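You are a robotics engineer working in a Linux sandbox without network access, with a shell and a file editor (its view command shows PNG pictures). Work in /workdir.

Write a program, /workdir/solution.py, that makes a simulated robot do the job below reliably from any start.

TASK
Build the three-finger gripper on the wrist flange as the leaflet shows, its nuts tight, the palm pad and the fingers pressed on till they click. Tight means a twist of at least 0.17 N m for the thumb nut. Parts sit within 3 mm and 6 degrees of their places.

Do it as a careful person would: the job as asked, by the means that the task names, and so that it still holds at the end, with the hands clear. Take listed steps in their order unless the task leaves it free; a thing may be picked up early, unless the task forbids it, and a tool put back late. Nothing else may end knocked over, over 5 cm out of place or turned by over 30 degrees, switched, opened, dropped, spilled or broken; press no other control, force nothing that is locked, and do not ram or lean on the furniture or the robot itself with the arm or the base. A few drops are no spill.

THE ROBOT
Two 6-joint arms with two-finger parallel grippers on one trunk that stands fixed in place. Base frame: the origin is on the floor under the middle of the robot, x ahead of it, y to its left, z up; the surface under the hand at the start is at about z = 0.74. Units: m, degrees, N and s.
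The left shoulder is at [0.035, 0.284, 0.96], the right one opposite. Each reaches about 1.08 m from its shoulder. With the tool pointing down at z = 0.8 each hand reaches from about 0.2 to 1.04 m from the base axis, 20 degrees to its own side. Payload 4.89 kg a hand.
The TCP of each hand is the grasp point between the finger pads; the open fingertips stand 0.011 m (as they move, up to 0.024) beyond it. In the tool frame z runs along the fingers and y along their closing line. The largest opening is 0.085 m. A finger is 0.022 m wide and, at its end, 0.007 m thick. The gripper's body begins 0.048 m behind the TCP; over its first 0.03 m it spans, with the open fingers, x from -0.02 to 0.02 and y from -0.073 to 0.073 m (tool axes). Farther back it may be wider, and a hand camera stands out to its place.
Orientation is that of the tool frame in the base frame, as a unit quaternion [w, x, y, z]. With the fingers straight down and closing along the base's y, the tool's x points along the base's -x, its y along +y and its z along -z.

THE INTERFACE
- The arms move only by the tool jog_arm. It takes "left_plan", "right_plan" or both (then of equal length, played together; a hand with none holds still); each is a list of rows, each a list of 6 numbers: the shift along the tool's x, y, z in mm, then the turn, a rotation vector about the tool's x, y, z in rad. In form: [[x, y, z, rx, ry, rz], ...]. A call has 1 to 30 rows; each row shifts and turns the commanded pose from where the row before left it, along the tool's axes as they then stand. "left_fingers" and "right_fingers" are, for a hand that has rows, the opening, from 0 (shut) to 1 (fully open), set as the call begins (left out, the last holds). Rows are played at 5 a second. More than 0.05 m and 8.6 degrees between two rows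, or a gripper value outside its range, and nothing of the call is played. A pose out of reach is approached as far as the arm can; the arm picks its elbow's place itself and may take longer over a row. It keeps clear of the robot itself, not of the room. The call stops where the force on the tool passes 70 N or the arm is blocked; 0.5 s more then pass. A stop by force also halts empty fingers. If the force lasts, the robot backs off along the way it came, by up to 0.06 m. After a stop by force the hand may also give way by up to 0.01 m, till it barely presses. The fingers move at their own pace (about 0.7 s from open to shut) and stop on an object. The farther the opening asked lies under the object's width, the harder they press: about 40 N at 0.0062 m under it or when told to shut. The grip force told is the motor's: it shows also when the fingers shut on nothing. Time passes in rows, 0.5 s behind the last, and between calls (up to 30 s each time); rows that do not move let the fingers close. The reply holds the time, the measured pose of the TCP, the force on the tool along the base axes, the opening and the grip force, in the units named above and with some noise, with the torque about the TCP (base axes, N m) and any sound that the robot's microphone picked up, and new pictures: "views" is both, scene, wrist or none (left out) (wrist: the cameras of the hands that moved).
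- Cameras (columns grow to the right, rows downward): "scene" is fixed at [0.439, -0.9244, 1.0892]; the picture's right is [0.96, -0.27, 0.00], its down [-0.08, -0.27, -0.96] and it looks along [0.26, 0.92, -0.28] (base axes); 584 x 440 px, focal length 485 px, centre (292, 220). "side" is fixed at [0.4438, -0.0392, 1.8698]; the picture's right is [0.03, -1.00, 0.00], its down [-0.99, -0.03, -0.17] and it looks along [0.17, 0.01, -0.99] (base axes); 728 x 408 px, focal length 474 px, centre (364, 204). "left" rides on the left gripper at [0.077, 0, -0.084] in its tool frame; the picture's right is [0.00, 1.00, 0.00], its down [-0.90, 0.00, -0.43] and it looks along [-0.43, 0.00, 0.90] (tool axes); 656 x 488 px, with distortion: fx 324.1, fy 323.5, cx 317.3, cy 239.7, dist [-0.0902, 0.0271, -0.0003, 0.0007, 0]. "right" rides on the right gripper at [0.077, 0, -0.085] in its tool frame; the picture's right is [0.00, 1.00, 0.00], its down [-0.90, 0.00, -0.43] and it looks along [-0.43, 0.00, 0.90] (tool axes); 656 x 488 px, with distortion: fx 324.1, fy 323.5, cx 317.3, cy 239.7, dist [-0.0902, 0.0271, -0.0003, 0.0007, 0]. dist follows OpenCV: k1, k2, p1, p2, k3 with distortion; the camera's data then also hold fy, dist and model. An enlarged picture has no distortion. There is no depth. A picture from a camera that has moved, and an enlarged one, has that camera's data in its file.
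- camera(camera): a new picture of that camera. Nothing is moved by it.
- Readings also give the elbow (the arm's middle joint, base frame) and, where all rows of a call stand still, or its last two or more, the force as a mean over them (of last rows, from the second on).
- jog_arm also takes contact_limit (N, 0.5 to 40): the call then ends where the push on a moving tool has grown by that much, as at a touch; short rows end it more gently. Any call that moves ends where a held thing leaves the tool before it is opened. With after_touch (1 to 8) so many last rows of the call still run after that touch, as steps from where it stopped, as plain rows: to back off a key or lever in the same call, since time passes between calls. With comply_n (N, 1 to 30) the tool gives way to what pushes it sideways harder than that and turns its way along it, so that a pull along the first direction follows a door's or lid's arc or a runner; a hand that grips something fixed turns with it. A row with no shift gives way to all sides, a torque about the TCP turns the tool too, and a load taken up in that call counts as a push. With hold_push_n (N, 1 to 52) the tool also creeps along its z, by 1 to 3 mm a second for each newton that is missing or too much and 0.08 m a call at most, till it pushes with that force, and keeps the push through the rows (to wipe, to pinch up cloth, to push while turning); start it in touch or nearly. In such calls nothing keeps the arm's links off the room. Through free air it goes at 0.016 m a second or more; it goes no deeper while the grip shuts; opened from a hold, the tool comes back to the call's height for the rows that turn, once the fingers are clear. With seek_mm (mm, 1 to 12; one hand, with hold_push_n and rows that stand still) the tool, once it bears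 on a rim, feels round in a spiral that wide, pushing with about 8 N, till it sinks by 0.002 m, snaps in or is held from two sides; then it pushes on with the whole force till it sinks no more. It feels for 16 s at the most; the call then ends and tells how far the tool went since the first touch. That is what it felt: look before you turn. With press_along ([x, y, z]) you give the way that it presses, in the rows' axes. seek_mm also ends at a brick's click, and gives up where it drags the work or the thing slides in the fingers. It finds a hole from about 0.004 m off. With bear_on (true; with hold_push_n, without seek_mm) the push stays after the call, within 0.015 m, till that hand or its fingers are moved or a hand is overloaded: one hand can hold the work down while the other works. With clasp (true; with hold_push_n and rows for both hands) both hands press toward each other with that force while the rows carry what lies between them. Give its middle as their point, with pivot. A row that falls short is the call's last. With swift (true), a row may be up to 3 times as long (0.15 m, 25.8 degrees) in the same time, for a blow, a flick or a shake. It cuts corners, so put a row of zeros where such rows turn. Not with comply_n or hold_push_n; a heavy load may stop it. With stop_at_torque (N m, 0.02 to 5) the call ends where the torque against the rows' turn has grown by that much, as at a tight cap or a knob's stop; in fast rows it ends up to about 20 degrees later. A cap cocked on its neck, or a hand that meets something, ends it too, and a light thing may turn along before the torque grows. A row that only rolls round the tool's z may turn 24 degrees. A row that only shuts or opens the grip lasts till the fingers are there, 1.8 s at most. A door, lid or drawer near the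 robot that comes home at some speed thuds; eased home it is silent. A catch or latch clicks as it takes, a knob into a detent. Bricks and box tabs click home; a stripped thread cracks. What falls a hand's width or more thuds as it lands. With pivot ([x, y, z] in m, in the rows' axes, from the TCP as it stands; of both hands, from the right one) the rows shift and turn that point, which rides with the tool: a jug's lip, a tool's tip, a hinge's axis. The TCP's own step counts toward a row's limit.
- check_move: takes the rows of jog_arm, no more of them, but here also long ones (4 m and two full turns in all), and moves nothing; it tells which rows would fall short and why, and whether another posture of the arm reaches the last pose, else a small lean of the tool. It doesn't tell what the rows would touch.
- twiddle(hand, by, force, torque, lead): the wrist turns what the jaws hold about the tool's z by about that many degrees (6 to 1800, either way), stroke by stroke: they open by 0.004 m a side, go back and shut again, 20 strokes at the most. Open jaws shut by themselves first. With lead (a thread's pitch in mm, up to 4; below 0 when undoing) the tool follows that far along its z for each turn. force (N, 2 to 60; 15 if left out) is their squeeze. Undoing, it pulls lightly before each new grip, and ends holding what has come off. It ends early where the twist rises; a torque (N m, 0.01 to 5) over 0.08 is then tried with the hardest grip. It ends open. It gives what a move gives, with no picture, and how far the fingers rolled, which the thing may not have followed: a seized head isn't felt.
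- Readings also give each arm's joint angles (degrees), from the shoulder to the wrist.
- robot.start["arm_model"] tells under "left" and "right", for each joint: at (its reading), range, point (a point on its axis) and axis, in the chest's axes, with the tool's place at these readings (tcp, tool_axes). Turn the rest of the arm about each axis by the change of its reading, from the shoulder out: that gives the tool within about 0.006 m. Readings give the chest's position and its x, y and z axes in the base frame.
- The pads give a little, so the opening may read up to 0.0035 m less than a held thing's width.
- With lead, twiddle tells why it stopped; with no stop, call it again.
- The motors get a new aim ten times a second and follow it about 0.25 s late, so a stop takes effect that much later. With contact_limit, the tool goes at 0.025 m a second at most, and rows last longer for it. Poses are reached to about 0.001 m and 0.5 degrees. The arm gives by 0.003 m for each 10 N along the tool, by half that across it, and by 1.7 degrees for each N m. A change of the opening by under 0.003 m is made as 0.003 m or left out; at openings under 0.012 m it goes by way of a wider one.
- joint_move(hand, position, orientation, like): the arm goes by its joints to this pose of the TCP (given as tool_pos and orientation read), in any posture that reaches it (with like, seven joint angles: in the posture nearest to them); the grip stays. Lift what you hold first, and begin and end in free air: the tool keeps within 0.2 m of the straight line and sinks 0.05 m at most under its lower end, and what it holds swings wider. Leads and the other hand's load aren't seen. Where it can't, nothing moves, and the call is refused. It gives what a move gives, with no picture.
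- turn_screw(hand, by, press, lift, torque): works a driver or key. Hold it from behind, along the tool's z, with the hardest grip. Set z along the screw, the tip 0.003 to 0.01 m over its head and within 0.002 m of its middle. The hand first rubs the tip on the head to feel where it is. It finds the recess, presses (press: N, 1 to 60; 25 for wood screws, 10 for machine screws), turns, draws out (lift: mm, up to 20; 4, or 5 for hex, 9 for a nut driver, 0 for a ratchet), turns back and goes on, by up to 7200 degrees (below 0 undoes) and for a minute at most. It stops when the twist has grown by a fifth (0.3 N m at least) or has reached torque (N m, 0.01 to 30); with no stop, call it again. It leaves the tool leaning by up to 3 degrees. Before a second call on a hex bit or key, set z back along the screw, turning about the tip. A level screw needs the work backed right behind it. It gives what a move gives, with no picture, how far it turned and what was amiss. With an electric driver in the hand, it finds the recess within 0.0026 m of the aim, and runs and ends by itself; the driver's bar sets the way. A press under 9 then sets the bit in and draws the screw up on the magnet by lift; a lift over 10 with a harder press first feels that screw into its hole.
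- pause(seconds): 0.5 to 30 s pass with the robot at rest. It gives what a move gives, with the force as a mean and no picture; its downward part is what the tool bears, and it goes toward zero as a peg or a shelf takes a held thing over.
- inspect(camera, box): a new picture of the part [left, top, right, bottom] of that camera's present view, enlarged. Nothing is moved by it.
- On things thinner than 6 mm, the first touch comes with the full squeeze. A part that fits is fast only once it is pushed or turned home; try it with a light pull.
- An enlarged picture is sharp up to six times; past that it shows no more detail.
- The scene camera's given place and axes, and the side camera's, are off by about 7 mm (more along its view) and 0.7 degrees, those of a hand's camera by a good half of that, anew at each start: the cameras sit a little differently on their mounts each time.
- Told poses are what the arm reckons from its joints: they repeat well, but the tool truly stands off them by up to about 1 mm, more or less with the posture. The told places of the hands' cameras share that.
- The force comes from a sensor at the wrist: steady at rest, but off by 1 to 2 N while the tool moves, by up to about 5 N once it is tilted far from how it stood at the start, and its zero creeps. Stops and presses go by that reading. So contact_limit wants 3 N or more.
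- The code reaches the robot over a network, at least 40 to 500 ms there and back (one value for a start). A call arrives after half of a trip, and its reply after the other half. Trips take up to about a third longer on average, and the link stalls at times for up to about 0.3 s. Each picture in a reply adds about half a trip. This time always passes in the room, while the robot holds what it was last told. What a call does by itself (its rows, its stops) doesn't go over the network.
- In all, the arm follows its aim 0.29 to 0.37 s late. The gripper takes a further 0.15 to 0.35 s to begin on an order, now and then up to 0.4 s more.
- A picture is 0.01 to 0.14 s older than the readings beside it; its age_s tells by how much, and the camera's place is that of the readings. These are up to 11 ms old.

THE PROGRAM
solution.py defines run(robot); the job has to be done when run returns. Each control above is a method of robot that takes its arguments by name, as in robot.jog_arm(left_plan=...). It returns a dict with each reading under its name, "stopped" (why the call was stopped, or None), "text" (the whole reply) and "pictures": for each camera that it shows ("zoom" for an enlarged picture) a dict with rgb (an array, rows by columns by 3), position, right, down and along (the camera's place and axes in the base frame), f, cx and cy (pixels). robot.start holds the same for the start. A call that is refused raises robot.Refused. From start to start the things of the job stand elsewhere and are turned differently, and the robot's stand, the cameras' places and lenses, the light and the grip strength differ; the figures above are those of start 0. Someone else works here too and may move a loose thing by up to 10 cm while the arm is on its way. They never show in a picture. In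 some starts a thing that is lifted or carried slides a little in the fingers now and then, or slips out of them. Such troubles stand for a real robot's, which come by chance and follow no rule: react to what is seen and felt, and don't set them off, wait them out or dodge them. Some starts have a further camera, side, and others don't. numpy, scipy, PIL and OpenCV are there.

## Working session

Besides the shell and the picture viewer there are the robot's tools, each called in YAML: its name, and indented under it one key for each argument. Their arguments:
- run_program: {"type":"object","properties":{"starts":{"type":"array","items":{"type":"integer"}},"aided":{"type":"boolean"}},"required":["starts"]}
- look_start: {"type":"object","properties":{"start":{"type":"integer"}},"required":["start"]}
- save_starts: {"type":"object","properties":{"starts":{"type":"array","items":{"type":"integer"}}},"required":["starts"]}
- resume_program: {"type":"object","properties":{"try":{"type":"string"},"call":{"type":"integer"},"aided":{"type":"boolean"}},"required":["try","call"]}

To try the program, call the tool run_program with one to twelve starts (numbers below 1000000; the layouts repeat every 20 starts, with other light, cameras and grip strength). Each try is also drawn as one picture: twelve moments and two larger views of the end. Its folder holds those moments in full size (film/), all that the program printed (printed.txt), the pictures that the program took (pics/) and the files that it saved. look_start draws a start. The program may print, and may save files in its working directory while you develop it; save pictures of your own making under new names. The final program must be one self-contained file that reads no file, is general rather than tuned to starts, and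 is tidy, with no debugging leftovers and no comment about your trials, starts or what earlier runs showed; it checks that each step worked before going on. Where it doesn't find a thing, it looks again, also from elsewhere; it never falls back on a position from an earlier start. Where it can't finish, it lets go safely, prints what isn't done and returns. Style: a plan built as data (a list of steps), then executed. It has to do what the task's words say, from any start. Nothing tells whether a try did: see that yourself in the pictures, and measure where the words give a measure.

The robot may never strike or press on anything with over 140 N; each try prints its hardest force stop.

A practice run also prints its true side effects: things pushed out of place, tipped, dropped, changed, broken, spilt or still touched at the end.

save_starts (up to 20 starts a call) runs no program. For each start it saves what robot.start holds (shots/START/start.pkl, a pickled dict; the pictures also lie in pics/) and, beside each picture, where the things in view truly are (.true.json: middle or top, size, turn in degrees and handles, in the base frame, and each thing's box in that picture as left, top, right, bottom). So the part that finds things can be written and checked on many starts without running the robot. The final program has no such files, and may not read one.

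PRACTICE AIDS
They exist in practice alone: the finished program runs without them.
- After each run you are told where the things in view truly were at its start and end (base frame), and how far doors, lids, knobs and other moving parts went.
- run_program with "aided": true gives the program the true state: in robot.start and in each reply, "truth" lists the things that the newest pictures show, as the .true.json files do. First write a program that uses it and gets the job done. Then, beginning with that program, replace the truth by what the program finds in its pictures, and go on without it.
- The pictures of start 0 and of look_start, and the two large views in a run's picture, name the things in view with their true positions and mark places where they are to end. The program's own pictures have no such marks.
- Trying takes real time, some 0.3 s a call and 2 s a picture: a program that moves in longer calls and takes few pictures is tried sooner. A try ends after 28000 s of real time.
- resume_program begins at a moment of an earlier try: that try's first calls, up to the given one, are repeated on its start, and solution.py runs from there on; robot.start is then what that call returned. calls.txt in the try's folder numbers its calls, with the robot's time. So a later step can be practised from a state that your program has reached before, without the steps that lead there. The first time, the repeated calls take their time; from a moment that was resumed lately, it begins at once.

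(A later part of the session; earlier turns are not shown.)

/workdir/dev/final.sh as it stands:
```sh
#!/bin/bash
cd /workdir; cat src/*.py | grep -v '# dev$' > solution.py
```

```bash
cd /workdir && grep -n "#" solution.py | grep -v "\-\-\-\-" | cut -c1-170
```

```text
44:MISHAPS = (Trouble, ValueError, LookupError, ArithmeticError, cv2.error)    # all but the first come of unreadable pictures
231:        self.probes = self.points + (1.1 * MM * na * drawn[:, None])[i]      # a hole's inner rim lies under the face
362:    score: float = 0.0      # how well pictures bear it out, from 0 to 1
363:    shown: int = 0          # on how many edge points that rests
389:PERIOD = {"sleeve": 0, "nut": 0, "pad": 0, "guide": 120, "cam": 120, "cover": 120}     # turns that change nothing
396:USUAL_RESTS = {"slider": 5, "finger": 2}        # how many of these occur without a fall
443:        self.scope = np.ones(self.image.shape[:2], np.uint8)        # 1 where things are to be looked for
444:        self.novel = self.scope                                     # the same without the edges of known things
852:        self.clicked = False                # whether a click has been heard during this arm's moves
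854:        self.aim = self.T                   # the commanded pose
857:        self.grey = np.zeros(2)             # the bench's redness and yellowness in this camera
858:        self.load = None                    # the thing in the jaws, with its pose in the tool frame
859:        self.width = 0.0                    # how wide that thing is between the jaws
941:                if self.gap > 3 * MM:       # the jaws have shut on something else, such as a stud
1014:SIGHT = unit([-0.146, 0, 0.989])        # a line of sight, in the tool frame, that passes well clear of the jaws
1017:               (-75, -22, 0, 0.25), (-140, 0, 12, 0.24)]        # the hand's turn, its two tilts, and its distance
1018:ROUNDS = [(0, 0, 12, 0.33), (110, 18, -10, 0.31), (-110, -18, -10, 0.31)]       # standpoints round the flange, likewise
1020:LYING = (4, 4, 1.5, 4, 4, 6)            # how far a loose thing may be off its last pose, in mm and degrees
1022:CARRY = 35 * MM                         # how high a load is carried over the bare bench
1025:JAWS = [0, 1, 6, 7]                     # which of the hand's boxes are the fingertips
1071:        self.busy = None                    # the arm that worked last
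1072:        self.failed = []                    # arms and tool poses with which a pick went wrong
1073:        self.needed = needed                # how many of each kind are not yet built in
1075:        self.clutter = np.zeros((0, 3))     # points that stand for all that is on the bench and has no model
1076:        self.top = self.charted = None      # the map's cells that are surely on the bench; the same with a wide rim
1077:        self.first_views = []               # the bench as it was at first
1100:    # Getting about
1123:        if arm.load:        # a load stays low, so that it has no long way to fall
1170:    # Looking
1372:    builds: tuple = ()      # the tool's tilts at which the thing can be built in from this hold
1374:    aside: float = 0        # how far off the pads' middle the point lies, for a grip with their corners
1380:    T: np.ndarray           # the tool's pose in the thing's frame
1518:        for across in (1, 1, 1, 1, 0.15, 0.15):         # how far over on the other arm's side the spot may be
1597:TIGHT = 0.17            # N m
1599:HELD = (0.8, 0.4, 0.8, 1, 1, 1.5)       # how far a thing may be off its grip, in mm and degrees
1610:    proud: float = 2.8      # how far over its seat it may stand before it is fastened, in mm
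1611:    berth: float = 90       # loose things this near the flange's axis, in mm, would be in the way or be shut in
1619:        self.mislaid = None         # near where a part went missing
1628:                if troubles // 4 > reviews:     # things may no longer lie as they are believed to
1853:                seek, proud = 0, proud + 0.5        # centred by feel, the part is judged less strictly by its heightgrep: warning: stray \ before -
grep: warning: stray \ before -
grep: warning: stray \ before -
```

```bash
cd /workdir && for s in 031_start86 031_start81 031_start88 031_start85 029_start74; do echo == $s; grep -E "twiddled|at grasp.*0.02[34]" runs/$s/log.txt | grep -v "rolled: 9[01]0.0 | strokes: 6" | cut -c1-200 | tail -9; done; grep -n twiddle runs/031_start86/calls.txt; ls runs/031_start86/ck* | tr '\n' ' '
```

```text
== 031_start86
[313]    at grasp -0.3 -0.7 -0.5 0.1 -0.1 0.5 gap 0.0237 [ 0.25 -0.66  0.09] 22.9
[322]    twiddled [-0.2 -0.1 35.8] fingers rolled: 1020.0 | strokes: 7
[324]    twiddled [-0.4 -0.  32.5] fingers rolled: 258.0 | strokes: 4 | stopped: the twist at the wrist rose to the torque asked for
[337]    at grasp -0.4 0.0 0.1 0.1 -0.3 -0.2 gap 0.0239 [ 0.46 -0.17  0.39] 22.9
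[346]    twiddled [-0.6 -0.4 34.7] fingers rolled: 1020.0 | strokes: 7
[348]    twiddled [-0.3 -0.2 30.5] fingers rolled: 258.0 | strokes: 4 | stopped: it turns too hard, or the strokes slip, at about 0.24 N m
[371]    at grasp -0.2 0.5 0.3 0.1 0.1 -0.1 gap 0.0239 [ 0.08 -0.25 -0.16] 23.0
[379]    twiddled [ 0.1 -0.3 34.1] fingers rolled: 1010.0 | strokes: 7
[381]    twiddled [ 0.  -0.2 31.8] fingers rolled: 320.0 | strokes: 4 | stopped: the twist at the wrist rose to the torque asked for
== 031_start81
[383]    twiddled [-0.4  0.  26.9] fingers rolled: 233.0 | strokes: 4 | stopped: the twist at the wrist rose to the torque asked for
[400]    at grasp 0.1 0.0 -0.7 0.1 -0.3 0.3 gap 0.0235 [ 0.42 -0.35  0.16] 24.2
[424]    at grasp 0.1 0.4 0.3 0.2 0.1 0.3 gap 0.0235 [-0.01 -0.29 -0.11] 23.9
[432]    twiddled [ 0.8  0.2 33.8] fingers rolled: 1020.0 | strokes: 7
[434]    twiddled [-0.1  0.2 30.1] fingers rolled: 259.0 | strokes: 4 | stopped: the twist at the wrist rose to the torque asked for
[447]    at grasp 0.3 0.5 0.3 -0.0 -0.1 -0.4 gap 0.024 [ 1.27 -0.4  -0.64] 23.9
[464]    at grasp -0.1 0.1 0.3 0.1 0.1 0.1 gap 0.0235 [ 0.53 -0.43  0.  ] 24.1
[472]    twiddled [ 0.1 -0.2 35.3] fingers rolled: 1030.0 | strokes: 7
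[474]    twiddled [-0.1 -0.1 32.7] fingers rolled: 268.0 | strokes: 4 | stopped: it turns too hard, or the strokes slip, at about 0.23 N m
== 031_start88
[314]    twiddled [-0.6 -0.5 33.4] fingers rolled: 242.0 | strokes: 4 | stopped: the twist at the wrist rose to the torque asked for
[327]    at grasp -0.5 -0.3 0.2 0.1 0.2 0.0 gap 0.0236 [-1.04 -0.05  0.2 ] 24.5
[346]    at grasp 0.2 -0.2 0.3 -0.1 -0.5 -0.0 gap 0.0239 [-1.26 -0.27  0.18] 23.7
[362]    twiddled [-0.2 -0.4 34.1] fingers rolled: 1090.0 | strokes: 7
[364]    twiddled [ 0.2 -0.1 31.4] fingers rolled: 181.0 | strokes: 4 | stopped: the twist at the wrist rose to the torque asked for
[377]    at grasp -0.4 -0.4 -0.2 0.1 0.1 -0.0 gap 0.0239 [-0.22 -0.76  0.18] 24.5
[394]    at grasp -0.4 0.2 -0.3 -0.3 0.3 -0.0 gap 0.0239 [-0.63 -1.03  0.5 ] 24.2
[402]    twiddled [-0.5  0.6 36. ] fingers rolled: 1030.0 | strokes: 7
[404]    twiddled [-0.7 -0.1 32.2] fingers rolled: 258.0 | strokes: 4 | stopped: the twist at the wrist rose to the torque asked for
== 031_start85
[328]    at grasp -0.1 0.5 -0.5 -0.2 0.3 0.1 gap 0.0241 [ 0.12 -0.81  0.39] 25.8
[336]    twiddled [ 0.1  0.2 36.2] fingers rolled: 1040.0 | strokes: 7
[338]    twiddled [-0.6  0.4 34.3] fingers rolled: 269.0 | strokes: 4 | stopped: it turns too hard, or the strokes slip, at about 0.23 N m
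[356]    at grasp -0.6 -0.1 -0.1 -0.1 -0.0 0.0 gap 0.0241 [ 0.25 -1.14  0.08] 25.9
[364]    twiddled [-0.2 -0.1 35. ] fingers rolled: 1050.0 | strokes: 7
[366]    twiddled [ 0.1  0.1 31. ] fingers rolled: 243.0 | strokes: 4 | stopped: it turns too hard, or the strokes slip, at about 0.23 N m
[384]    at grasp 0.2 -0.2 -0.3 -0.1 -0.1 -0.2 gap 0.0241 [ 0.53 -0.91  0.35] 26.1
[392]    twiddled [ 0.2  0.1 34.7] fingers rolled: 1030.0 | strokes: 7
[394]    twiddled [-0.5 -0.2 31.4] fingers rolled: 372.0 | strokes: 5 | stopped: the twist at the wrist rose to the torque asked for
== 029_start74
[367]    twiddled [-0.1 -0.9 35.5] fingers rolled: 1140.0 | strokes: 7
[369]    twiddled [-0.7 -0.2 32. ] fingers rolled: 233.0 | strokes: 4 | stopped: it turns too hard, or the strokes slip, at about 0.23 N m
[389]    at grasp -0.5 -0.0 -0.3 0.4 -0.0 -0.4 gap 0.0241 [-0.09  0.16  0.14] 24.4
[397]    twiddled [ 0.2 -0.8 34.8] fingers rolled: 1050.0 | strokes: 7
[399]    twiddled [ 0.7 -0.6 32.4] fingers rolled: 283.0 | strokes: 5 | stopped: the twist at the wrist rose to the torque asked for
[412]    at grasp 0.4 -0.2 -1.0 0.1 -0.1 0.1 gap 0.0238 [-0.8   0.67 -0.11] 24.5
[429]    at grasp -0.3 -0.2 -0.2 0.3 -0.2 -0.1 gap 0.0238 [0.15 0.27 0.12] 24.5
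[445]    twiddled [ 0.2 -0.5 34.3] fingers rolled: 1110.0 | strokes: 7
[447]    twiddled [ 0.4 -0.4 31.3] fingers rolled: 371.0 | strokes: 7 | stopped: the twist at the wrist rose to the torque asked for
322:322 682.5 s twiddle
323:323 746.9 s twiddle
324:324 784.4 s twiddle
346:346 886.5 s twiddle
347:347 950.3 s twiddle
348:348 987.6 s twiddle
379:379 1102.2 s twiddle
380:380 1167.0 s twiddle
381:381 1205.9 s twiddle
runs/031_start86/ck109.pkl runs/031_start86/ck131.pkl runs/031_start86/ck153.pkl runs/031_start86/ck174.pkl runs/031_start86/ck196.pkl runs/031_start86/ck219.pkl runs/031_start86/ck242.pkl runs/031_start86/ck281.pkl runs/031_start86/ck303.pkl runs/031_start86/ck328.pkl runs/031_start86/ck357.pkl runs/031_start86/ck385.pkl runs/031_start86/ck409.pkl runs/031_start86/ck451.pkl runs/031_start86/ck492.pkl runs/031_start86/ck64.pkl runs/031_start86/ck87.pkl 
```

```bash
cd /workdir && grep -E "^\[(3[23][0-9])\] nut" runs/031_start86/log.txt | cut -c1-100; cat > solution.py <<'EOF'
import math
def run(robot):
    side = "right"
    def step(rows, **kw):
        return robot.jog_arm(**{side + "_plan": rows}, **kw)
    def tz():
        return [round(robot.pause(seconds=0.5)[side + "_ft_torque"][2], 3) for _ in range(2)]
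    print("pos", robot.start[side + "_tool_pos"], "joint7", robot.start[side + "_joint angles"][6], "open", tz())
    if robot.start[side + "_joint angles"][6] > 90:
        step([[0, 0, 0, 0, 0, -0.14]] * 8)
    r = step([[0] * 6] * 6, **{side + "_fingers": 0})
    print("shut", r[side + "_finger_gap"], r[side + "_gripper_force"], tz())
    for sign in (1, -1):
        out = []
        for k in range(9 if sign > 0 else 12):
            r = step([[0, 0, 0, 0, 0, sign * math.radians(0.6)]] * 5)
            out.append((round(r[side + "_ft_torque"][2], 3), tz()[1]))
        print(sign, out)
EOF
```

```text
[328] nut: right builds=True shoves=False tilt 1/0 w 24 at [ 0.9   -0.301  0.75 ] up 1.0 t 788.5
```

resume_program:
  try: "runs/031_start86"
  call: 348

```text
start 86: the program ran to its end; ended at 1080 s after 68 calls; force stops 0; side effects: gr nut2 is still touched; picture: runs/032_start86/film.png
truly, at the start (base frame, m): servo motor middle [0.535, 0.129, 0.761], turned -158.0 degrees; spacer sleeve middle [0.607, 0.257, 0.754], turned 29.0 degrees; spacer sleeve middle [0.56, 0.337, 0.754], turned -78.0 degrees; spacer sleeve middle [0.543, 0.285, 0.754], turned 46.0 degrees; guide plate middle [0.716, 0.135, 0.752], turned -180.0 degrees; cam disc middle [0.789, 0.37, 0.749], turned 12.0 degrees; finger slider middle [0.52, 0.087, 0.75], turned 118.0 degrees; finger slider middle [0.432, -0.193, 0.756], turned 75.0 degrees; finger slider middle [0.834, -0.352, 0.756], turned -115.0 degrees; cover plate middle [0.684, -0.198, 0.751], turned 179.0 degrees; thumb nut middle [0.665, -0.42, 0.749], turned -142.0 degrees; thumb nut middle [0.43, -0.344, 0.749], turned 71.0 degrees; thumb nut middle [0.9, -0.301, 0.749], turned -89.0 degrees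; palm pad middle [0.75, -0.351, 0.748], turned -35.0 degrees; gripper finger middle [0.653, -0.349, 0.75], turned -150.0 degrees; gripper finger middle [0.814, -0.231, 0.75], turned -12.0 degrees
truly, at the end (base frame, m): servo motor middle [0.637, -0.01, 0.781], turned -90.0 degrees; spacer sleeve middle [0.577, -0.01, 0.774], turned 30.0 degrees; spacer sleeve middle [0.649, -0.051, 0.774], turned -145.0 degrees; spacer sleeve middle [0.649, 0.031, 0.774], turned 81.0 degrees; guide plate middle [0.625, -0.01, 0.801], turned 150.0 degrees; cam disc middle [0.625, -0.01, 0.803], turned 30.0 degrees; finger slider middle [0.607, -0.044, 0.814], turned 150.0 degrees; finger slider middle [0.606, 0.023, 0.814], turned 30.0 degrees; finger slider middle [0.664, -0.01, 0.814], turned -90.0 degrees; cover plate middle [0.625, -0.011, 0.824], turned 150.0 degrees; thumb nut middle [0.665, -0.42, 0.749], turned -142.0 degrees; thumb nut middle [0.649, -0.052, 0.828], turned 48.0 degrees; thumb nut middle [0.577, -0.01, 0.828], turned -79.0 degrees; palm pad middle [0.75, -0.351, 0.748], turned -35.0 degrees; gripper finger middle [0.653, -0.349, 0.75], turned -150.0 degrees; gripper finger middle [0.814, -0.231, 0.75], turned -12.0 degrees
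pos [0.5771, -0.0098, 0.8493] joint7 65.1 open [-0.03, -0.03]
shut 0.0239 22.9 [-0.01, -0.03]
1 [(0.18, 0.08), (0.19, 0.05), (0.16, 0.08), (0.16, 0.06), (0.11, 0.03), (0.1, 0.0), (0.09, 0.0), (0.09, 0.02), (0.1, 0.01)]
-1 [(-0.21, -0.07), (-0.24, -0.07), (-0.2, -0.07), (-0.2, -0.07), (-0.19, -0.07), (-0.14, -0.07), (-0.11, -0.06), (-0.09, -0.04), (-0.11, -0.06), (-0.11, -0.08), (-0.1, -0.07), (-0.08, -0.07)]
```

```bash
cd /workdir && cat > solution.py <<'EOF'
import math
def run(robot):
    side = "right"
    def step(rows, **kw):
        return robot.jog_arm(**{side + "_plan": rows}, **kw)
    def nut(r):
        T = r["truth"]; T = T["things"] if isinstance(T, dict) else T
        t = min((t for t in T if "nut" in t["name"]), key=lambda t: math.hypot(t["centre"][0] - 0.577, t["centre"][1] + 0.01))
        return t
    r = robot.camera(camera="right"); t = nut(r); print(t)
    key = [k for k in t if "turn" in k or "yaw" in k][0]
    def go(sign, n, deg=4):
        r = step([[0] * 6] * 6, **{side + "_fingers": 0}); out = []
        for k in range(n):
            r = step([[0, 0, 0, 0, 0, sign * math.radians(deg)]], views="wrist")
            out.append(f"{r[side + '_ft_torque'][2] + 0.03:.2f}@{nut(r)[key]:.0f}/{r[side + '_finger_gap'] * 1e3:.1f}")
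        print(sign, " ".join(out))
        r = step([[0] * 6] * 6, **{side + "_fingers": 0.38}, views="wrist"); print("  open", r[side + '_ft_torque'][2], nut(r)[key])
    go(1, 8); go(-1, 14); go(-1, 8); go(1, 24)
EOF
```

```text
(no output)
```

resume_program:
  try: "runs/031_start86"
  call: 348
  aided: true

```text
start 86: the program ran to its end; ended at 1066 s after 63 calls; force stops 0; side effects: none; picture: runs/033_start86/film.png
truly, at the start (base frame, m): servo motor middle [0.535, 0.129, 0.761], turned -158.0 degrees; spacer sleeve middle [0.607, 0.257, 0.754], turned 29.0 degrees; spacer sleeve middle [0.56, 0.337, 0.754], turned -78.0 degrees; spacer sleeve middle [0.543, 0.285, 0.754], turned 46.0 degrees; guide plate middle [0.716, 0.135, 0.752], turned -180.0 degrees; cam disc middle [0.789, 0.37, 0.749], turned 12.0 degrees; finger slider middle [0.52, 0.087, 0.75], turned 118.0 degrees; finger slider middle [0.432, -0.193, 0.756], turned 75.0 degrees; finger slider middle [0.834, -0.352, 0.756], turned -115.0 degrees; cover plate middle [0.684, -0.198, 0.751], turned 179.0 degrees; thumb nut middle [0.665, -0.42, 0.749], turned -142.0 degrees; thumb nut middle [0.43, -0.344, 0.749], turned 71.0 degrees; thumb nut middle [0.9, -0.301, 0.749], turned -89.0 degrees; palm pad middle [0.75, -0.351, 0.748], turned -35.0 degrees; gripper finger middle [0.653, -0.349, 0.75], turned -150.0 degrees; gripper finger middle [0.814, -0.231, 0.75], turned -12.0 degrees
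truly, at the end (base frame, m): spacer sleeve middle [0.577, -0.01, 0.774], turned 30.0 degrees; spacer sleeve middle [0.649, -0.051, 0.774], turned -145.0 degrees; spacer sleeve middle [0.649, 0.031, 0.774], turned 81.0 degrees; guide plate middle [0.625, -0.01, 0.801], turned 150.0 degrees; cam disc middle [0.626, -0.01, 0.803], turned 29.0 degrees; finger slider middle [0.607, -0.044, 0.814], turned 150.0 degrees; finger slider middle [0.606, 0.023, 0.814], turned 30.0 degrees; finger slider middle [0.664, -0.01, 0.814], turned -90.0 degrees; cover plate middle [0.625, -0.011, 0.824], turned 150.0 degrees; thumb nut middle [0.665, -0.42, 0.749], turned -142.0 degrees; thumb nut middle [0.649, -0.052, 0.828], turned 48.0 degrees; thumb nut middle [0.577, -0.01, 0.828], turned -102.0 degrees; palm pad middle [0.75, -0.351, 0.748], turned -35.0 degrees; gripper finger middle [0.653, -0.349, 0.75], turned -150.0 degrees; gripper finger middle [0.814, -0.231, 0.75], turned -12.0 degrees; gripper finger middle [0.469, -0.099, 0.75], turned 6.0 degrees
{'name': 'thumb nut', 'centre': [0.577, -0.01, 0.828], 'size': [0.024, 0.024, 0.018], 'yaw': -105.0, 'tilt': 0, 'foot_top_z': [0.819, 0.837]}
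1 0.18@-105/23.7 0.21@-105/23.9 0.19@-105/23.9 0.17@-106/23.9 0.13@-106/23.7 0.18@-106/23.7 0.18@-106/23.9 0.18@-106/23.9
  open -0.03 -106.0
-1 -0.17@-102/23.9 -0.12@-99/23.9 -0.12@-95/23.9 -0.09@-91/23.9 -0.06@-86/23.9 -0.04@-82/23.9 -0.06@-79/23.9 -0.05@-75/23.9 -0.02@-71/23.9 -0.02@-67/23.9 -0.02@-63/23.9 -0.04@-59/23.9 -0.04@-55/23.9 -0.02@-51/23.9
  open -0.03 -51.0
-1 -0.02@-47/23.9 -0.01@-43/23.9 -0.01@-39/23.9 -0.01@-35/23.9 -0.03@-31/23.9 -0.03@-27/23.9 -0.04@-23/23.9 -0.02@-20/23.9
  open -0.03 -20.0
1 0.03@-23/23.9 0.02@-27/23.9 0.02@-31/23.9 0.01@-35/23.9 0.03@-39/23.9 0.02@-43/23.9 0.03@-47/23.9 0.02@-51/23.9 0.03@-55/23.9 -0.01@-59/23.9 0.02@-63/23.9 0.01@-67/23.9 0.03@-71/23.9 0.04@-75/23.9 0.05@-79/23.9 0.05@-83/23.9 0.08@-87/23.9 0.11@-90/23.9 0.13@-94/23.9 0.13@-98/23.9 0.14@-99/23.9 0.17@-100/23.7 0.17@-101/23.7 0.20@-102/23.7
  open -0.02 -102.0
```

```bash
cd /workdir && dev/final.sh && python -c "import solution; print(len(solution.PLAN))" && rm -rf __pycache__ && md5sum solution.py && cp solution.py /tmp/final_034.py && cp -r src /tmp/src_v034
```

```text
17
3dfb8bc3f68f51f511939a4b753c2a79  solution.py
```

run_program:
  starts: [90,91,92,93,94,95,96,97,98,99]

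```text
start 90: the program ran to its end; ended at 1659 s after 608 calls; force stops 0; side effects: none; picture: runs/034_start90/film.png
truly, at the start (base frame, m): servo motor middle [0.453, -0.003, 0.761], turned 3.0 degrees; spacer sleeve middle [0.372, 0.359, 0.754], turned 152.0 degrees; spacer sleeve middle [0.431, 0.119, 0.754], turned 43.0 degrees; spacer sleeve middle [0.6, 0.426, 0.754], turned -82.0 degrees; guide plate middle [0.599, 0.232, 0.752], turned 167.0 degrees; cam disc middle [0.689, 0.375, 0.749], turned 64.0 degrees; finger slider middle [0.813, -0.158, 0.756], turned -22.0 degrees; finger slider middle [0.388, -0.03, 0.756], turned 107.0 degrees; finger slider middle [0.385, -0.13, 0.756], turned -130.0 degrees; cover plate middle [0.654, -0.082, 0.751], turned -101.0 degrees; thumb nut middle [0.653, -0.29, 0.749], turned -88.0 degrees; thumb nut middle [0.595, -0.217, 0.749], turned -120.0 degrees; thumb nut middle [0.654, -0.204, 0.749], turned -154.0 degrees; palm pad middle [0.727, -0.201, 0.748], turned -13.0 degrees; gripper finger middle [0.456, 0.229, 0.75], turned 42.0 degrees; gripper finger middle [0.411, -0.302, 0.75], turned -107.0 degrees
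truly, at the end (base frame, m): servo motor middle [0.588, 0.09, 0.781], turned -90.0 degrees; spacer sleeve middle [0.599, 0.132, 0.774], turned -151.0 degrees; spacer sleeve middle [0.527, 0.09, 0.774], turned 45.0 degrees; spacer sleeve middle [0.599, 0.048, 0.774], turned -26.0 degrees; guide plate middle [0.575, 0.09, 0.801], turned 150.0 degrees; cam disc middle [0.576, 0.09, 0.803], turned 29.0 degrees; finger slider middle [0.557, 0.123, 0.814], turned 30.0 degrees; finger slider middle [0.557, 0.057, 0.814], turned 151.0 degrees; finger slider middle [0.615, 0.09, 0.814], turned -90.0 degrees; cover plate middle [0.575, 0.09, 0.824], turned -90.0 degrees; thumb nut middle [0.599, 0.132, 0.828], turned -108.0 degrees; thumb nut middle [0.527, 0.09, 0.828], turned -140.0 degrees; thumb nut middle [0.599, 0.048, 0.828], turned -159.0 degrees; palm pad middle [0.575, 0.09, 0.833], turned -10.0 degrees; gripper finger middle [0.556, 0.055, 0.86], turned 151.0 degrees; gripper finger middle [0.618, 0.09, 0.86], turned -90.0 degrees
finger: it slipped out of the jaws
The gripper is built.

start 91: the program ran to its end; ended at 1575 s after 564 calls; force stops 0; side effects: none; picture: runs/034_start91/film.png
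truly, at the start (base frame, m): servo motor middle [0.494, 0.27, 0.761], turned 12.0 degrees; spacer sleeve middle [0.777, -0.015, 0.754], turned -16.0 degrees; spacer sleeve middle [0.526, -0.042, 0.754], turned -152.0 degrees; spacer sleeve middle [0.49, 0.172, 0.754], turned -144.0 degrees; guide plate middle [0.697, 0.108, 0.752], turned 43.0 degrees; cam disc middle [0.727, 0.307, 0.749], turned -63.0 degrees; finger slider middle [0.467, 0.024, 0.756], turned -136.0 degrees; finger slider middle [0.464, -0.116, 0.756], turned -113.0 degrees; finger slider middle [0.695, -0.432, 0.756], turned -95.0 degrees; cover plate middle [0.767, -0.109, 0.751], turned -90.0 degrees; thumb nut middle [0.432, -0.277, 0.749], turned -10.0 degrees; thumb nut middle [0.784, -0.386, 0.749], turned -62.0 degrees; thumb nut middle [0.837, -0.356, 0.749], turned -49.0 degrees; palm pad middle [0.544, -0.455, 0.748], turned -69.0 degrees; gripper finger middle [0.732, -0.296, 0.75], turned 72.0 degrees; gripper finger middle [0.561, -0.145, 0.756], turned -90.0 degrees
truly, at the end (base frame, m): servo motor middle [0.637, -0.06, 0.781], turned -91.0 degrees; spacer sleeve middle [0.649, -0.101, 0.774], turned -60.0 degrees; spacer sleeve middle [0.577, -0.06, 0.774], turned -152.0 degrees; spacer sleeve middle [0.649, -0.018, 0.774], turned 160.0 degrees; guide plate middle [0.625, -0.06, 0.801], turned 30.0 degrees; cam disc middle [0.626, -0.06, 0.803], turned -91.0 degrees; finger slider middle [0.607, -0.092, 0.814], turned 150.0 degrees; finger slider middle [0.664, -0.06, 0.814], turned -91.0 degrees; finger slider middle [0.606, -0.026, 0.814], turned 30.0 degrees; cover plate middle [0.625, -0.059, 0.824], turned -90.0 degrees; thumb nut middle [0.649, -0.102, 0.828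], turned -28.0 degrees; thumb nut middle [0.577, -0.06, 0.828], turned -84.0 degrees; thumb nut middle [0.649, -0.018, 0.828], turned -80.0 degrees; palm pad middle [0.625, -0.059, 0.833], turned -53.0 degrees; gripper finger middle [0.605, -0.095, 0.86], turned 150.0 degrees; gripper finger middle [0.667, -0.06, 0.86], turned -91.0 degrees
nut: it slipped out of the jaws
The gripper is built.

start 92: the program ran to its end; ended at 1449 s after 577 calls; force stops 0; side effects: none; picture: runs/034_start92/film.png
truly, at the start (base frame, m): servo motor middle [0.432, -0.166, 0.761], turned 150.0 degrees; spacer sleeve middle [0.457, 0.382, 0.754], turned -59.0 degrees; spacer sleeve middle [0.694, 0.253, 0.754], turned 86.0 degrees; spacer sleeve middle [0.628, 0.351, 0.754], turned 82.0 degrees; guide plate middle [0.711, 0.153, 0.752], turned 97.0 degrees; cam disc middle [0.466, 0.237, 0.749], turned -147.0 degrees; finger slider middle [0.52, 0.088, 0.756], turned -129.0 degrees; finger slider middle [0.438, 0.036, 0.756], turned 108.0 degrees; finger slider middle [0.434, -0.372, 0.756], turned 155.0 degrees; cover plate middle [0.721, -0.212, 0.751], turned -95.0 degrees; thumb nut middle [0.868, -0.306, 0.749], turned -135.0 degrees; thumb nut middle [0.517, -0.381, 0.749], turned 15.0 degrees; thumb nut middle [0.565, -0.097, 0.749], turned -57.0 degrees; palm pad middle [0.723, -0.379, 0.748], turned 170.0 degrees; gripper finger middle [0.805, -0.368, 0.75], turned -88.0 degrees; gripper finger middle [0.778, 0.01, 0.75], turned 151.0 degrees
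truly, at the end (base frame, m): servo motor middle [0.637, -0.01, 0.781], turned -90.0 degrees; spacer sleeve middle [0.649, 0.031, 0.774], turned -11.0 degrees; spacer sleeve middle [0.577, -0.01, 0.774], turned 87.0 degrees; spacer sleeve middle [0.649, -0.052, 0.774], turned 5.0 degrees; guide plate middle [0.625, -0.01, 0.801], turned 30.0 degrees; cam disc middle [0.626, -0.011, 0.803], turned 150.0 degrees; finger slider middle [0.606, -0.042, 0.814], turned 149.0 degrees; finger slider middle [0.607, 0.022, 0.814], turned 30.0 degrees; finger slider middle [0.665, -0.01, 0.814], turned -90.0 degrees; cover plate middle [0.625, -0.01, 0.824], turned -90.0 degrees; thumb nut middle [0.577, -0.01, 0.828], turned -150.0 degrees; thumb nut middle [0.649, 0.032, 0.828], turned 55.0 degrees; thumb nut middle [0.649, -0.052, 0.828], turned -139.0 degrees; palm pad middle [0.625, -0.01, 0.833], turned -174.0 degrees; gripper finger middle [0.605, -0.045, 0.86], turned 149.0 degrees; gripper finger middle [0.606, 0.024, 0.86], turned 30.0 degrees
cover: the jaws did not close on it
The gripper is built.

start 93: the program ran to its end; ended at 1621 s after 589 calls; force stops 0; side effects: none; picture: runs/034_start93/film.png
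truly, at the start (base frame, m): servo motor middle [0.842, 0.054, 0.761], turned -13.0 degrees; spacer sleeve middle [0.637, 0.019, 0.754], turned -2.0 degrees; spacer sleeve middle [0.639, 0.258, 0.754], turned 91.0 degrees; spacer sleeve middle [0.625, 0.138, 0.754], turned -151.0 degrees; guide plate middle [0.626, 0.39, 0.752], turned 107.0 degrees; cam disc middle [0.72, 0.184, 0.749], turned -163.0 degrees; finger slider middle [0.822, -0.032, 0.756], turned 50.0 degrees; finger slider middle [0.558, -0.069, 0.756], turned -102.0 degrees; finger slider middle [0.672, -0.038, 0.761], turned 38.0 degrees; cover plate middle [0.808, -0.165, 0.751], turned -92.0 degrees; thumb nut middle [0.919, -0.211, 0.749], turned 90.0 degrees; thumb nut middle [0.875, -0.271, 0.749], turned 60.0 degrees; thumb nut middle [0.608, -0.05, 0.749], turned -32.0 degrees; palm pad middle [0.552, -0.341, 0.748], turned 66.0 degrees; gripper finger middle [0.68, -0.354, 0.75], turned -9.0 degrees; gripper finger middle [0.794, -0.333, 0.75], turned 137.0 degrees
truly, at the end (base frame, m): servo motor middle [0.737, 0.04, 0.781], turned -90.0 degrees; spacer sleeve middle [0.749, -0.002, 0.774], turned -33.0 degrees; spacer sleeve middle [0.749, 0.081, 0.774], turned 149.0 degrees; spacer sleeve middle [0.677, 0.04, 0.774], turned -152.0 degrees; guide plate middle [0.726, 0.04, 0.801], turned 150.0 degrees; cam disc middle [0.726, 0.04, 0.803], turned 149.0 degrees; finger slider middle [0.706, 0.073, 0.814], turned 30.0 degrees; finger slider middle [0.765, 0.041, 0.814], turned -91.0 degrees; finger slider middle [0.707, 0.007, 0.814], turned 150.0 degrees; cover plate middle [0.725, 0.04, 0.824], turned -90.0 degrees; thumb nut middle [0.749, -0.001, 0.828], turned 62.0 degrees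; thumb nut middle [0.677, 0.04, 0.828], turned 45.0 degrees; thumb nut middle [0.749, 0.082, 0.828], turned -47.0 degrees; palm pad middle [0.725, 0.04, 0.833], turned 26.0 degrees; gripper finger middle [0.705, 0.005, 0.86], turned 150.0 degrees; gripper finger middle [0.768, 0.04, 0.86], turned -90.0 degrees
servo: it is no longer where it was
The gripper is built.

start 94: the program ran to its end; ended at 1596 s after 585 calls; force stops 0; side effects: none; picture: runs/034_start94/film.png
truly, at the start (base frame, m): servo motor middle [0.606, 0.111, 0.761], turned -100.0 degrees; spacer sleeve middle [0.671, 0.174, 0.754], turned -24.0 degrees; spacer sleeve middle [0.732, 0.089, 0.754], turned 121.0 degrees; spacer sleeve middle [0.732, 0.297, 0.754], turned -38.0 degrees; guide plate middle [0.856, 0.135, 0.752], turned -8.0 degrees; cam disc middle [0.922, 0.301, 0.749], turned 69.0 degrees; finger slider middle [0.681, -0.447, 0.756], turned -167.0 degrees; finger slider middle [0.587, 0.046, 0.756], turned -167.0 degrees; finger slider middle [0.867, -0.106, 0.76], turned 75.0 degrees; cover plate middle [0.839, -0.205, 0.751], turned -96.0 degrees; thumb nut middle [0.58, -0.066, 0.749], turned -56.0 degrees; thumb nut middle [1.046, -0.377, 0.749], turned -152.0 degrees; thumb nut middle [0.838, 0.026, 0.749], turned 153.0 degrees; palm pad middle [1.034, -0.284, 0.748], turned -164.0 degrees; gripper finger middle [0.594, -0.366, 0.75], turned 107.0 degrees; gripper finger middle [0.68, -0.104, 0.755], turned 155.0 degrees
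truly, at the end (base frame, m): servo motor middle [0.787, -0.06, 0.781], turned -90.0 degrees; spacer sleeve middle [0.799, -0.018, 0.774], turned -95.0 degrees; spacer sleeve middle [0.728, -0.06, 0.774], turned 121.0 degrees; spacer sleeve middle [0.799, -0.101, 0.774], turned 2.0 degrees; guide plate middle [0.776, -0.06, 0.801], turned 30.0 degrees; cam disc middle [0.776, -0.061, 0.803], turned 30.0 degrees; finger slider middle [0.814, -0.06, 0.814], turned -90.0 degrees; finger slider middle [0.756, -0.093, 0.814], turned 149.0 degrees; finger slider middle [0.757, -0.028, 0.814], turned 30.0 degrees; cover plate middle [0.775, -0.06, 0.824], turned -90.0 degrees; thumb nut middle [0.799, -0.102, 0.828], turned -74.0 degrees; thumb nut middle [0.799, -0.018, 0.828], turned 132.0 degrees; thumb nut middle [0.727, -0.06, 0.828], turned 124.0 degrees; palm pad middle [0.775, -0.06, 0.833], turned -107.0 degrees; gripper finger middle [0.755, -0.095, 0.86], turned 149.0 degrees; gripper finger middle [0.817, -0.06, 0.86], turned -90.0 degrees
The gripper is built.

start 95: the program ran to its end; ended at 1433 s after 526 calls; force stops 0; side effects: none; picture: runs/034_start95/film.png
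truly, at the start (base frame, m): servo motor middle [0.51, 0.259, 0.761], turned 89.0 degrees; spacer sleeve middle [0.551, 0.013, 0.754], turned -66.0 degrees; spacer sleeve middle [0.484, 0.191, 0.754], turned 26.0 degrees; spacer sleeve middle [0.807, 0.281, 0.754], turned -96.0 degrees; guide plate middle [0.643, 0.277, 0.752], turned 162.0 degrees; cam disc middle [0.574, 0.131, 0.749], turned -141.0 degrees; finger slider middle [0.791, 0.1, 0.756], turned -42.0 degrees; finger slider middle [0.911, -0.365, 0.756], turned -85.0 degrees; finger slider middle [0.644, -0.38, 0.756], turned 52.0 degrees; cover plate middle [0.747, -0.193, 0.751], turned -96.0 degrees; thumb nut middle [0.732, -0.347, 0.749], turned 146.0 degrees; thumb nut middle [0.47, -0.419, 0.749], turned 52.0 degrees; thumb nut middle [0.613, -0.121, 0.749], turned -135.0 degrees; palm pad middle [0.48, -0.29, 0.748], turned -115.0 degrees; gripper finger middle [0.531, -0.084, 0.75], turned -119.0 degrees; gripper finger middle [0.828, 0.015, 0.75], turned -97.0 degrees
truly, at the end (base frame, m): servo motor middle [0.687, -0.01, 0.781], turned -90.0 degrees; spacer sleeve middle [0.627, -0.01, 0.774], turned -67.0 degrees; spacer sleeve middle [0.699, -0.052, 0.774], turned -20.0 degrees; spacer sleeve middle [0.699, 0.031, 0.774], turned -40.0 degrees; guide plate middle [0.676, -0.01, 0.801], turned 150.0 degrees; cam disc middle [0.675, -0.01, 0.803], turned -90.0 degrees; finger slider middle [0.713, -0.01, 0.814], turned -89.0 degrees; finger slider middle [0.656, -0.044, 0.814], turned 150.0 degrees; finger slider middle [0.657, 0.023, 0.814], turned 30.0 degrees; cover plate middle [0.675, -0.011, 0.824], turned -90.0 degrees; thumb nut middle [0.627, -0.01, 0.828], turned 127.0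 degrees; thumb nut middle [0.699, -0.052, 0.828], turned 36.0 degrees; thumb nut middle [0.699, 0.032, 0.828], turned -159.0 degrees; palm pad middle [0.675, -0.011, 0.833], turned -114.0 degrees; gripper finger middle [0.655, -0.046, 0.86], turned 150.0 degrees; gripper finger middle [0.716, -0.01, 0.86], turned -89.0 degrees
cover: the hand met something on its way to it
The gripper is built.

start 96: the program ran to its end; ended at 1720 s after 584 calls; force stops 0; side effects: none; picture: runs/034_start96/film.png
truly, at the start (base frame, m): servo motor middle [0.706, 0.218, 0.761], turned 39.0 degrees; spacer sleeve middle [0.654, 0.101, 0.754], turned 173.0 degrees; spacer sleeve middle [0.613, 0.275, 0.754], turned 67.0 degrees; spacer sleeve middle [0.609, 0.371, 0.754], turned 4.0 degrees; guide plate middle [0.821, 0.219, 0.752], turned -15.0 degrees; cam disc middle [0.948, 0.406, 0.749], turned -40.0 degrees; finger slider middle [0.592, -0.035, 0.756], turned 90.0 degrees; finger slider middle [0.583, -0.119, 0.756], turned 142.0 degrees; finger slider middle [0.661, -0.337, 0.756], turned 23.0 degrees; cover plate middle [0.898, -0.152, 0.751], turned -104.0 degrees; thumb nut middle [0.998, -0.34, 0.749], turned 128.0 degrees; thumb nut middle [0.724, -0.34, 0.749], turned -6.0 degrees; thumb nut middle [0.854, -0.257, 0.749], turned 171.0 degrees; palm pad middle [0.872, -0.346, 0.748], turned 40.0 degrees; gripper finger middle [0.901, -0.013, 0.75], turned -78.0 degrees; gripper finger middle [0.701, 0.013, 0.758], turned 86.0 degrees
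truly, at the end (base frame, m): servo motor middle [0.787, 0.041, 0.781], turned -90.0 degrees; spacer sleeve middle [0.728, 0.04, 0.774], turned 171.0 degrees; spacer sleeve middle [0.8, -0.001, 0.774], turned -9.0 degrees; spacer sleeve middle [0.799, 0.081, 0.774], turned 55.0 degrees; guide plate middle [0.775, 0.04, 0.801], turned 30.0 degrees; cam disc middle [0.776, 0.041, 0.803], turned -91.0 degrees; finger slider middle [0.756, 0.007, 0.814], turned 150.0 degrees; finger slider middle [0.756, 0.074, 0.814], turned 29.0 degrees; finger slider middle [0.814, 0.04, 0.814], turned -90.0 degrees; cover plate middle [0.775, 0.041, 0.824], turned -90.0 degrees; thumb nut middle [0.799, 0.082, 0.828], turned 110.0 degrees; thumb nut middle [0.727, 0.04, 0.828], turned 43.0 degrees; thumb nut middle [0.799, -0.001, 0.828], turned 151.0 degrees; palm pad middle [0.775, 0.041, 0.833], turned 73.0 degrees; gripper finger middle [0.755, 0.005, 0.86], turned 149.0 degrees; gripper finger middle [0.755, 0.076, 0.86], turned 29.0 degrees
The gripper is built.

start 97: the program ran to its end; ended at 1634 s after 607 calls; force stops 0; side effects: none; picture: runs/034_start97/film.png
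truly, at the start (base frame, m): servo motor middle [0.53, -0.01, 0.761], turned 138.0 degrees; spacer sleeve middle [0.553, 0.307, 0.754], turned -128.0 degrees; spacer sleeve middle [0.894, 0.003, 0.754], turned 47.0 degrees; spacer sleeve middle [0.676, 0.246, 0.754], turned 106.0 degrees; guide plate middle [0.803, 0.203, 0.752], turned -89.0 degrees; cam disc middle [0.725, 0.415, 0.749], turned 115.0 degrees; finger slider middle [0.579, -0.348, 0.756], turned 23.0 degrees; finger slider middle [0.626, 0.234, 0.756], turned -32.0 degrees; finger slider middle [0.631, -0.028, 0.758], turned 131.0 degrees; cover plate middle [0.835, -0.14, 0.751], turned -79.0 degrees; thumb nut middle [0.697, 0.16, 0.749], turned -121.0 degrees; thumb nut middle [0.753, -0.287, 0.749], turned -84.0 degrees; thumb nut middle [1.016, -0.355, 0.749], turned 92.0 degrees; palm pad middle [0.682, -0.334, 0.748], turned 133.0 degrees; gripper finger middle [0.62, 0.068, 0.753], turned -153.0 degrees; gripper finger middle [0.816, -0.289, 0.75], turned -101.0 degrees
truly, at the end (base frame, m): servo motor middle [0.737, 0.039, 0.781], turned -90.0 degrees; spacer sleeve middle [0.75, -0.002, 0.774], turned 177.0 degrees; spacer sleeve middle [0.749, 0.082, 0.774], turned -1.0 degrees; spacer sleeve middle [0.677, 0.039, 0.774], turned 99.0 degrees; guide plate middle [0.726, 0.04, 0.801], turned -90.0 degrees; cam disc middle [0.726, 0.039, 0.803], turned 150.0 degrees; finger slider middle [0.765, 0.04, 0.814], turned -90.0 degrees; finger slider middle [0.708, 0.072, 0.814], turned 30.0 degrees; finger slider middle [0.707, 0.006, 0.814], turned 150.0 degrees; cover plate middle [0.725, 0.04, 0.824], turned -90.0 degrees; thumb nut middle [0.749, -0.002, 0.828], turned -139.0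 degrees; thumb nut middle [0.677, 0.04, 0.828], turned -103.0 degrees; thumb nut middle [0.749, 0.082, 0.828], turned 72.0 degrees; palm pad middle [0.725, 0.04, 0.833], turned 90.0 degrees; gripper finger middle [0.705, 0.003, 0.86], turned 150.0 degrees; gripper finger middle [0.768, 0.04, 0.86], turned -90.0 degrees
The gripper is built.

start 98: the program ran to its end; ended at 1470 s after 537 calls; force stops 0; side effects: none; picture: runs/034_start98/film.png
truly, at the start (base frame, m): servo motor middle [0.529, 0.036, 0.761], turned 152.0 degrees; spacer sleeve middle [0.776, 0.075, 0.754], turned 161.0 degrees; spacer sleeve middle [0.864, 0.299, 0.754], turned 97.0 degrees; spacer sleeve middle [0.886, 0.349, 0.754], turned 42.0 degrees; guide plate middle [0.609, 0.27, 0.752], turned 72.0 degrees; cam disc middle [0.561, 0.415, 0.749], turned 25.0 degrees; finger slider middle [0.752, 0.02, 0.761], turned 130.0 degrees; finger slider middle [0.565, -0.029, 0.756], turned -19.0 degrees; finger slider middle [0.493, -0.199, 0.756], turned -110.0 degrees; cover plate middle [0.76, -0.106, 0.751], turned 31.0 degrees; thumb nut middle [0.781, -0.284, 0.749], turned -137.0 degrees; thumb nut middle [0.618, -0.062, 0.749], turned -163.0 degrees; thumb nut middle [0.598, -0.323, 0.749], turned -96.0 degrees; palm pad middle [0.721, -0.311, 0.748], turned -72.0 degrees; gripper finger middle [0.511, 0.139, 0.75], turned -133.0 degrees; gripper finger middle [0.502, -0.126, 0.75], turned 110.0 degrees
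truly, at the end (base frame, m): servo motor middle [0.687, 0.04, 0.781], turned -90.0 degrees; spacer sleeve middle [0.627, 0.04, 0.774], turned 159.0 degrees; spacer sleeve middle [0.699, 0.081, 0.774], turned 141.0 degrees; spacer sleeve middle [0.699, -0.002, 0.774], turned -27.0 degrees; guide plate middle [0.675, 0.04, 0.801], turned 30.0 degrees; cam disc middle [0.676, 0.04, 0.803], turned 28.0 degrees; finger slider middle [0.656, 0.007, 0.814], turned 150.0 degrees; finger slider middle [0.656, 0.073, 0.814], turned 30.0 degrees; finger slider middle [0.714, 0.04, 0.814], turned -90.0 degrees; cover plate middle [0.675, 0.041, 0.824], turned 30.0 degrees; thumb nut middle [0.699, -0.002, 0.828], turned 148.0 degrees; thumb nut middle [0.699, 0.082, 0.828], turned 177.0 degrees; thumb nut middle [0.627, 0.04, 0.828], turned -51.0 degrees; palm pad middle [0.675, 0.041, 0.833], turned -78.0 degrees; gripper finger middle [0.655, 0.076, 0.86], turned 30.0 degrees; gripper finger middle [0.717, 0.04, 0.86], turned -90.0 degrees
The gripper is built.

start 99: the program ran to its end; ended at 1599 s after 610 calls; force stops 0; side effects: none; picture: runs/034_start99/film.png
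truly, at the start (base frame, m): servo motor middle [0.729, 0.195, 0.761], turned 14.0 degrees; spacer sleeve middle [0.538, 0.233, 0.754], turned 99.0 degrees; spacer sleeve middle [0.536, 0.096, 0.754], turned 69.0 degrees; spacer sleeve middle [0.463, 0.415, 0.754], turned -137.0 degrees; guide plate middle [0.622, 0.388, 0.752], turned -59.0 degrees; cam disc middle [0.442, 0.322, 0.749], turned 71.0 degrees; finger slider middle [0.787, 0.044, 0.756], turned 136.0 degrees; finger slider middle [0.506, -0.288, 0.756], turned -153.0 degrees; finger slider middle [0.518, 0.012, 0.756], turned -89.0 degrees; cover plate middle [0.701, -0.054, 0.751], turned -174.0 degrees; thumb nut middle [0.766, -0.199, 0.749], turned -40.0 degrees; thumb nut middle [0.644, -0.153, 0.749], turned 166.0 degrees; thumb nut middle [0.774, 0.103, 0.749], turned 2.0 degrees; palm pad middle [0.751, -0.274, 0.748], turned 159.0 degrees; gripper finger middle [0.777, 0.176, 0.75], turned 57.0 degrees; gripper finger middle [0.466, 0.101, 0.75], turned 132.0 degrees
truly, at the end (base frame, m): servo motor middle [0.637, 0.09, 0.781], turned -91.0 degrees; spacer sleeve middle [0.578, 0.09, 0.774], turned 104.0 degrees; spacer sleeve middle [0.649, 0.049, 0.774], turned 118.0 degrees; spacer sleeve middle [0.649, 0.132, 0.774], turned -85.0 degrees; guide plate middle [0.626, 0.09, 0.801], turned -90.0 degrees; cam disc middle [0.626, 0.091, 0.803], turned 29.0 degrees; finger slider middle [0.607, 0.057, 0.814], turned 150.0 degrees; finger slider middle [0.606, 0.123, 0.814], turned 30.0 degrees; finger slider middle [0.664, 0.091, 0.814], turned -90.0 degrees; cover plate middle [0.626, 0.09, 0.824], turned 150.0 degrees; thumb nut middle [0.649, 0.132, 0.828], turned -65.0 degrees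; thumb nut middle [0.577, 0.09, 0.828], turned -151.0 degrees; thumb nut middle [0.649, 0.048, 0.828], turned -15.0 degrees; palm pad middle [0.626, 0.09, 0.833], turned -153.0 degrees; gripper finger middle [0.606, 0.055, 0.86], turned 150.0 degrees; gripper finger middle [0.605, 0.126, 0.86], turned 30.0 degrees
servo: it slipped out of the jaws
The gripper is built.
```

```bash
cd /workdir && ls runs/034_start90 runs/034_start90/film; ls runs/034_start90/pics | tail -3; python - <<'EOF'
import cv2,glob,numpy as np
ims=[]
for s in range(90,100):
    f=sorted(glob.glob(f'/workdir/runs/034_start{s}/pics/*.png'),key=lambda p:int(p.split('/')[-1].split('_')[0]))[-1]
    im=cv2.resize(cv2.imread(f),(400,298),interpolation=cv2.INTER_AREA); cv2.putText(im,str(s),(5,22),0,.8,(0,255,255),2); ims.append(im)
ims+= [np.zeros_like(ims[0])]*2
cv2.imwrite('/tmp/a.png',np.vstack([np.hstack(ims[i:i+4]) for i in (0,4,8)]))
EOF
```

```text
runs/034_start90:
calls.txt
film
film.png
pics
printed.txt
solution.py

runs/034_start90/film:
00_0s.png
01_34s.png
02_83s.png
03_153s.png
04_221s.png
05_305s.png
06_487s.png
07_668s.png
08_1021s.png
09_1231s.png
10_1438s.png
11_1659s.png
653_zoom.png
663_zoom.json
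663_zoom.png
```

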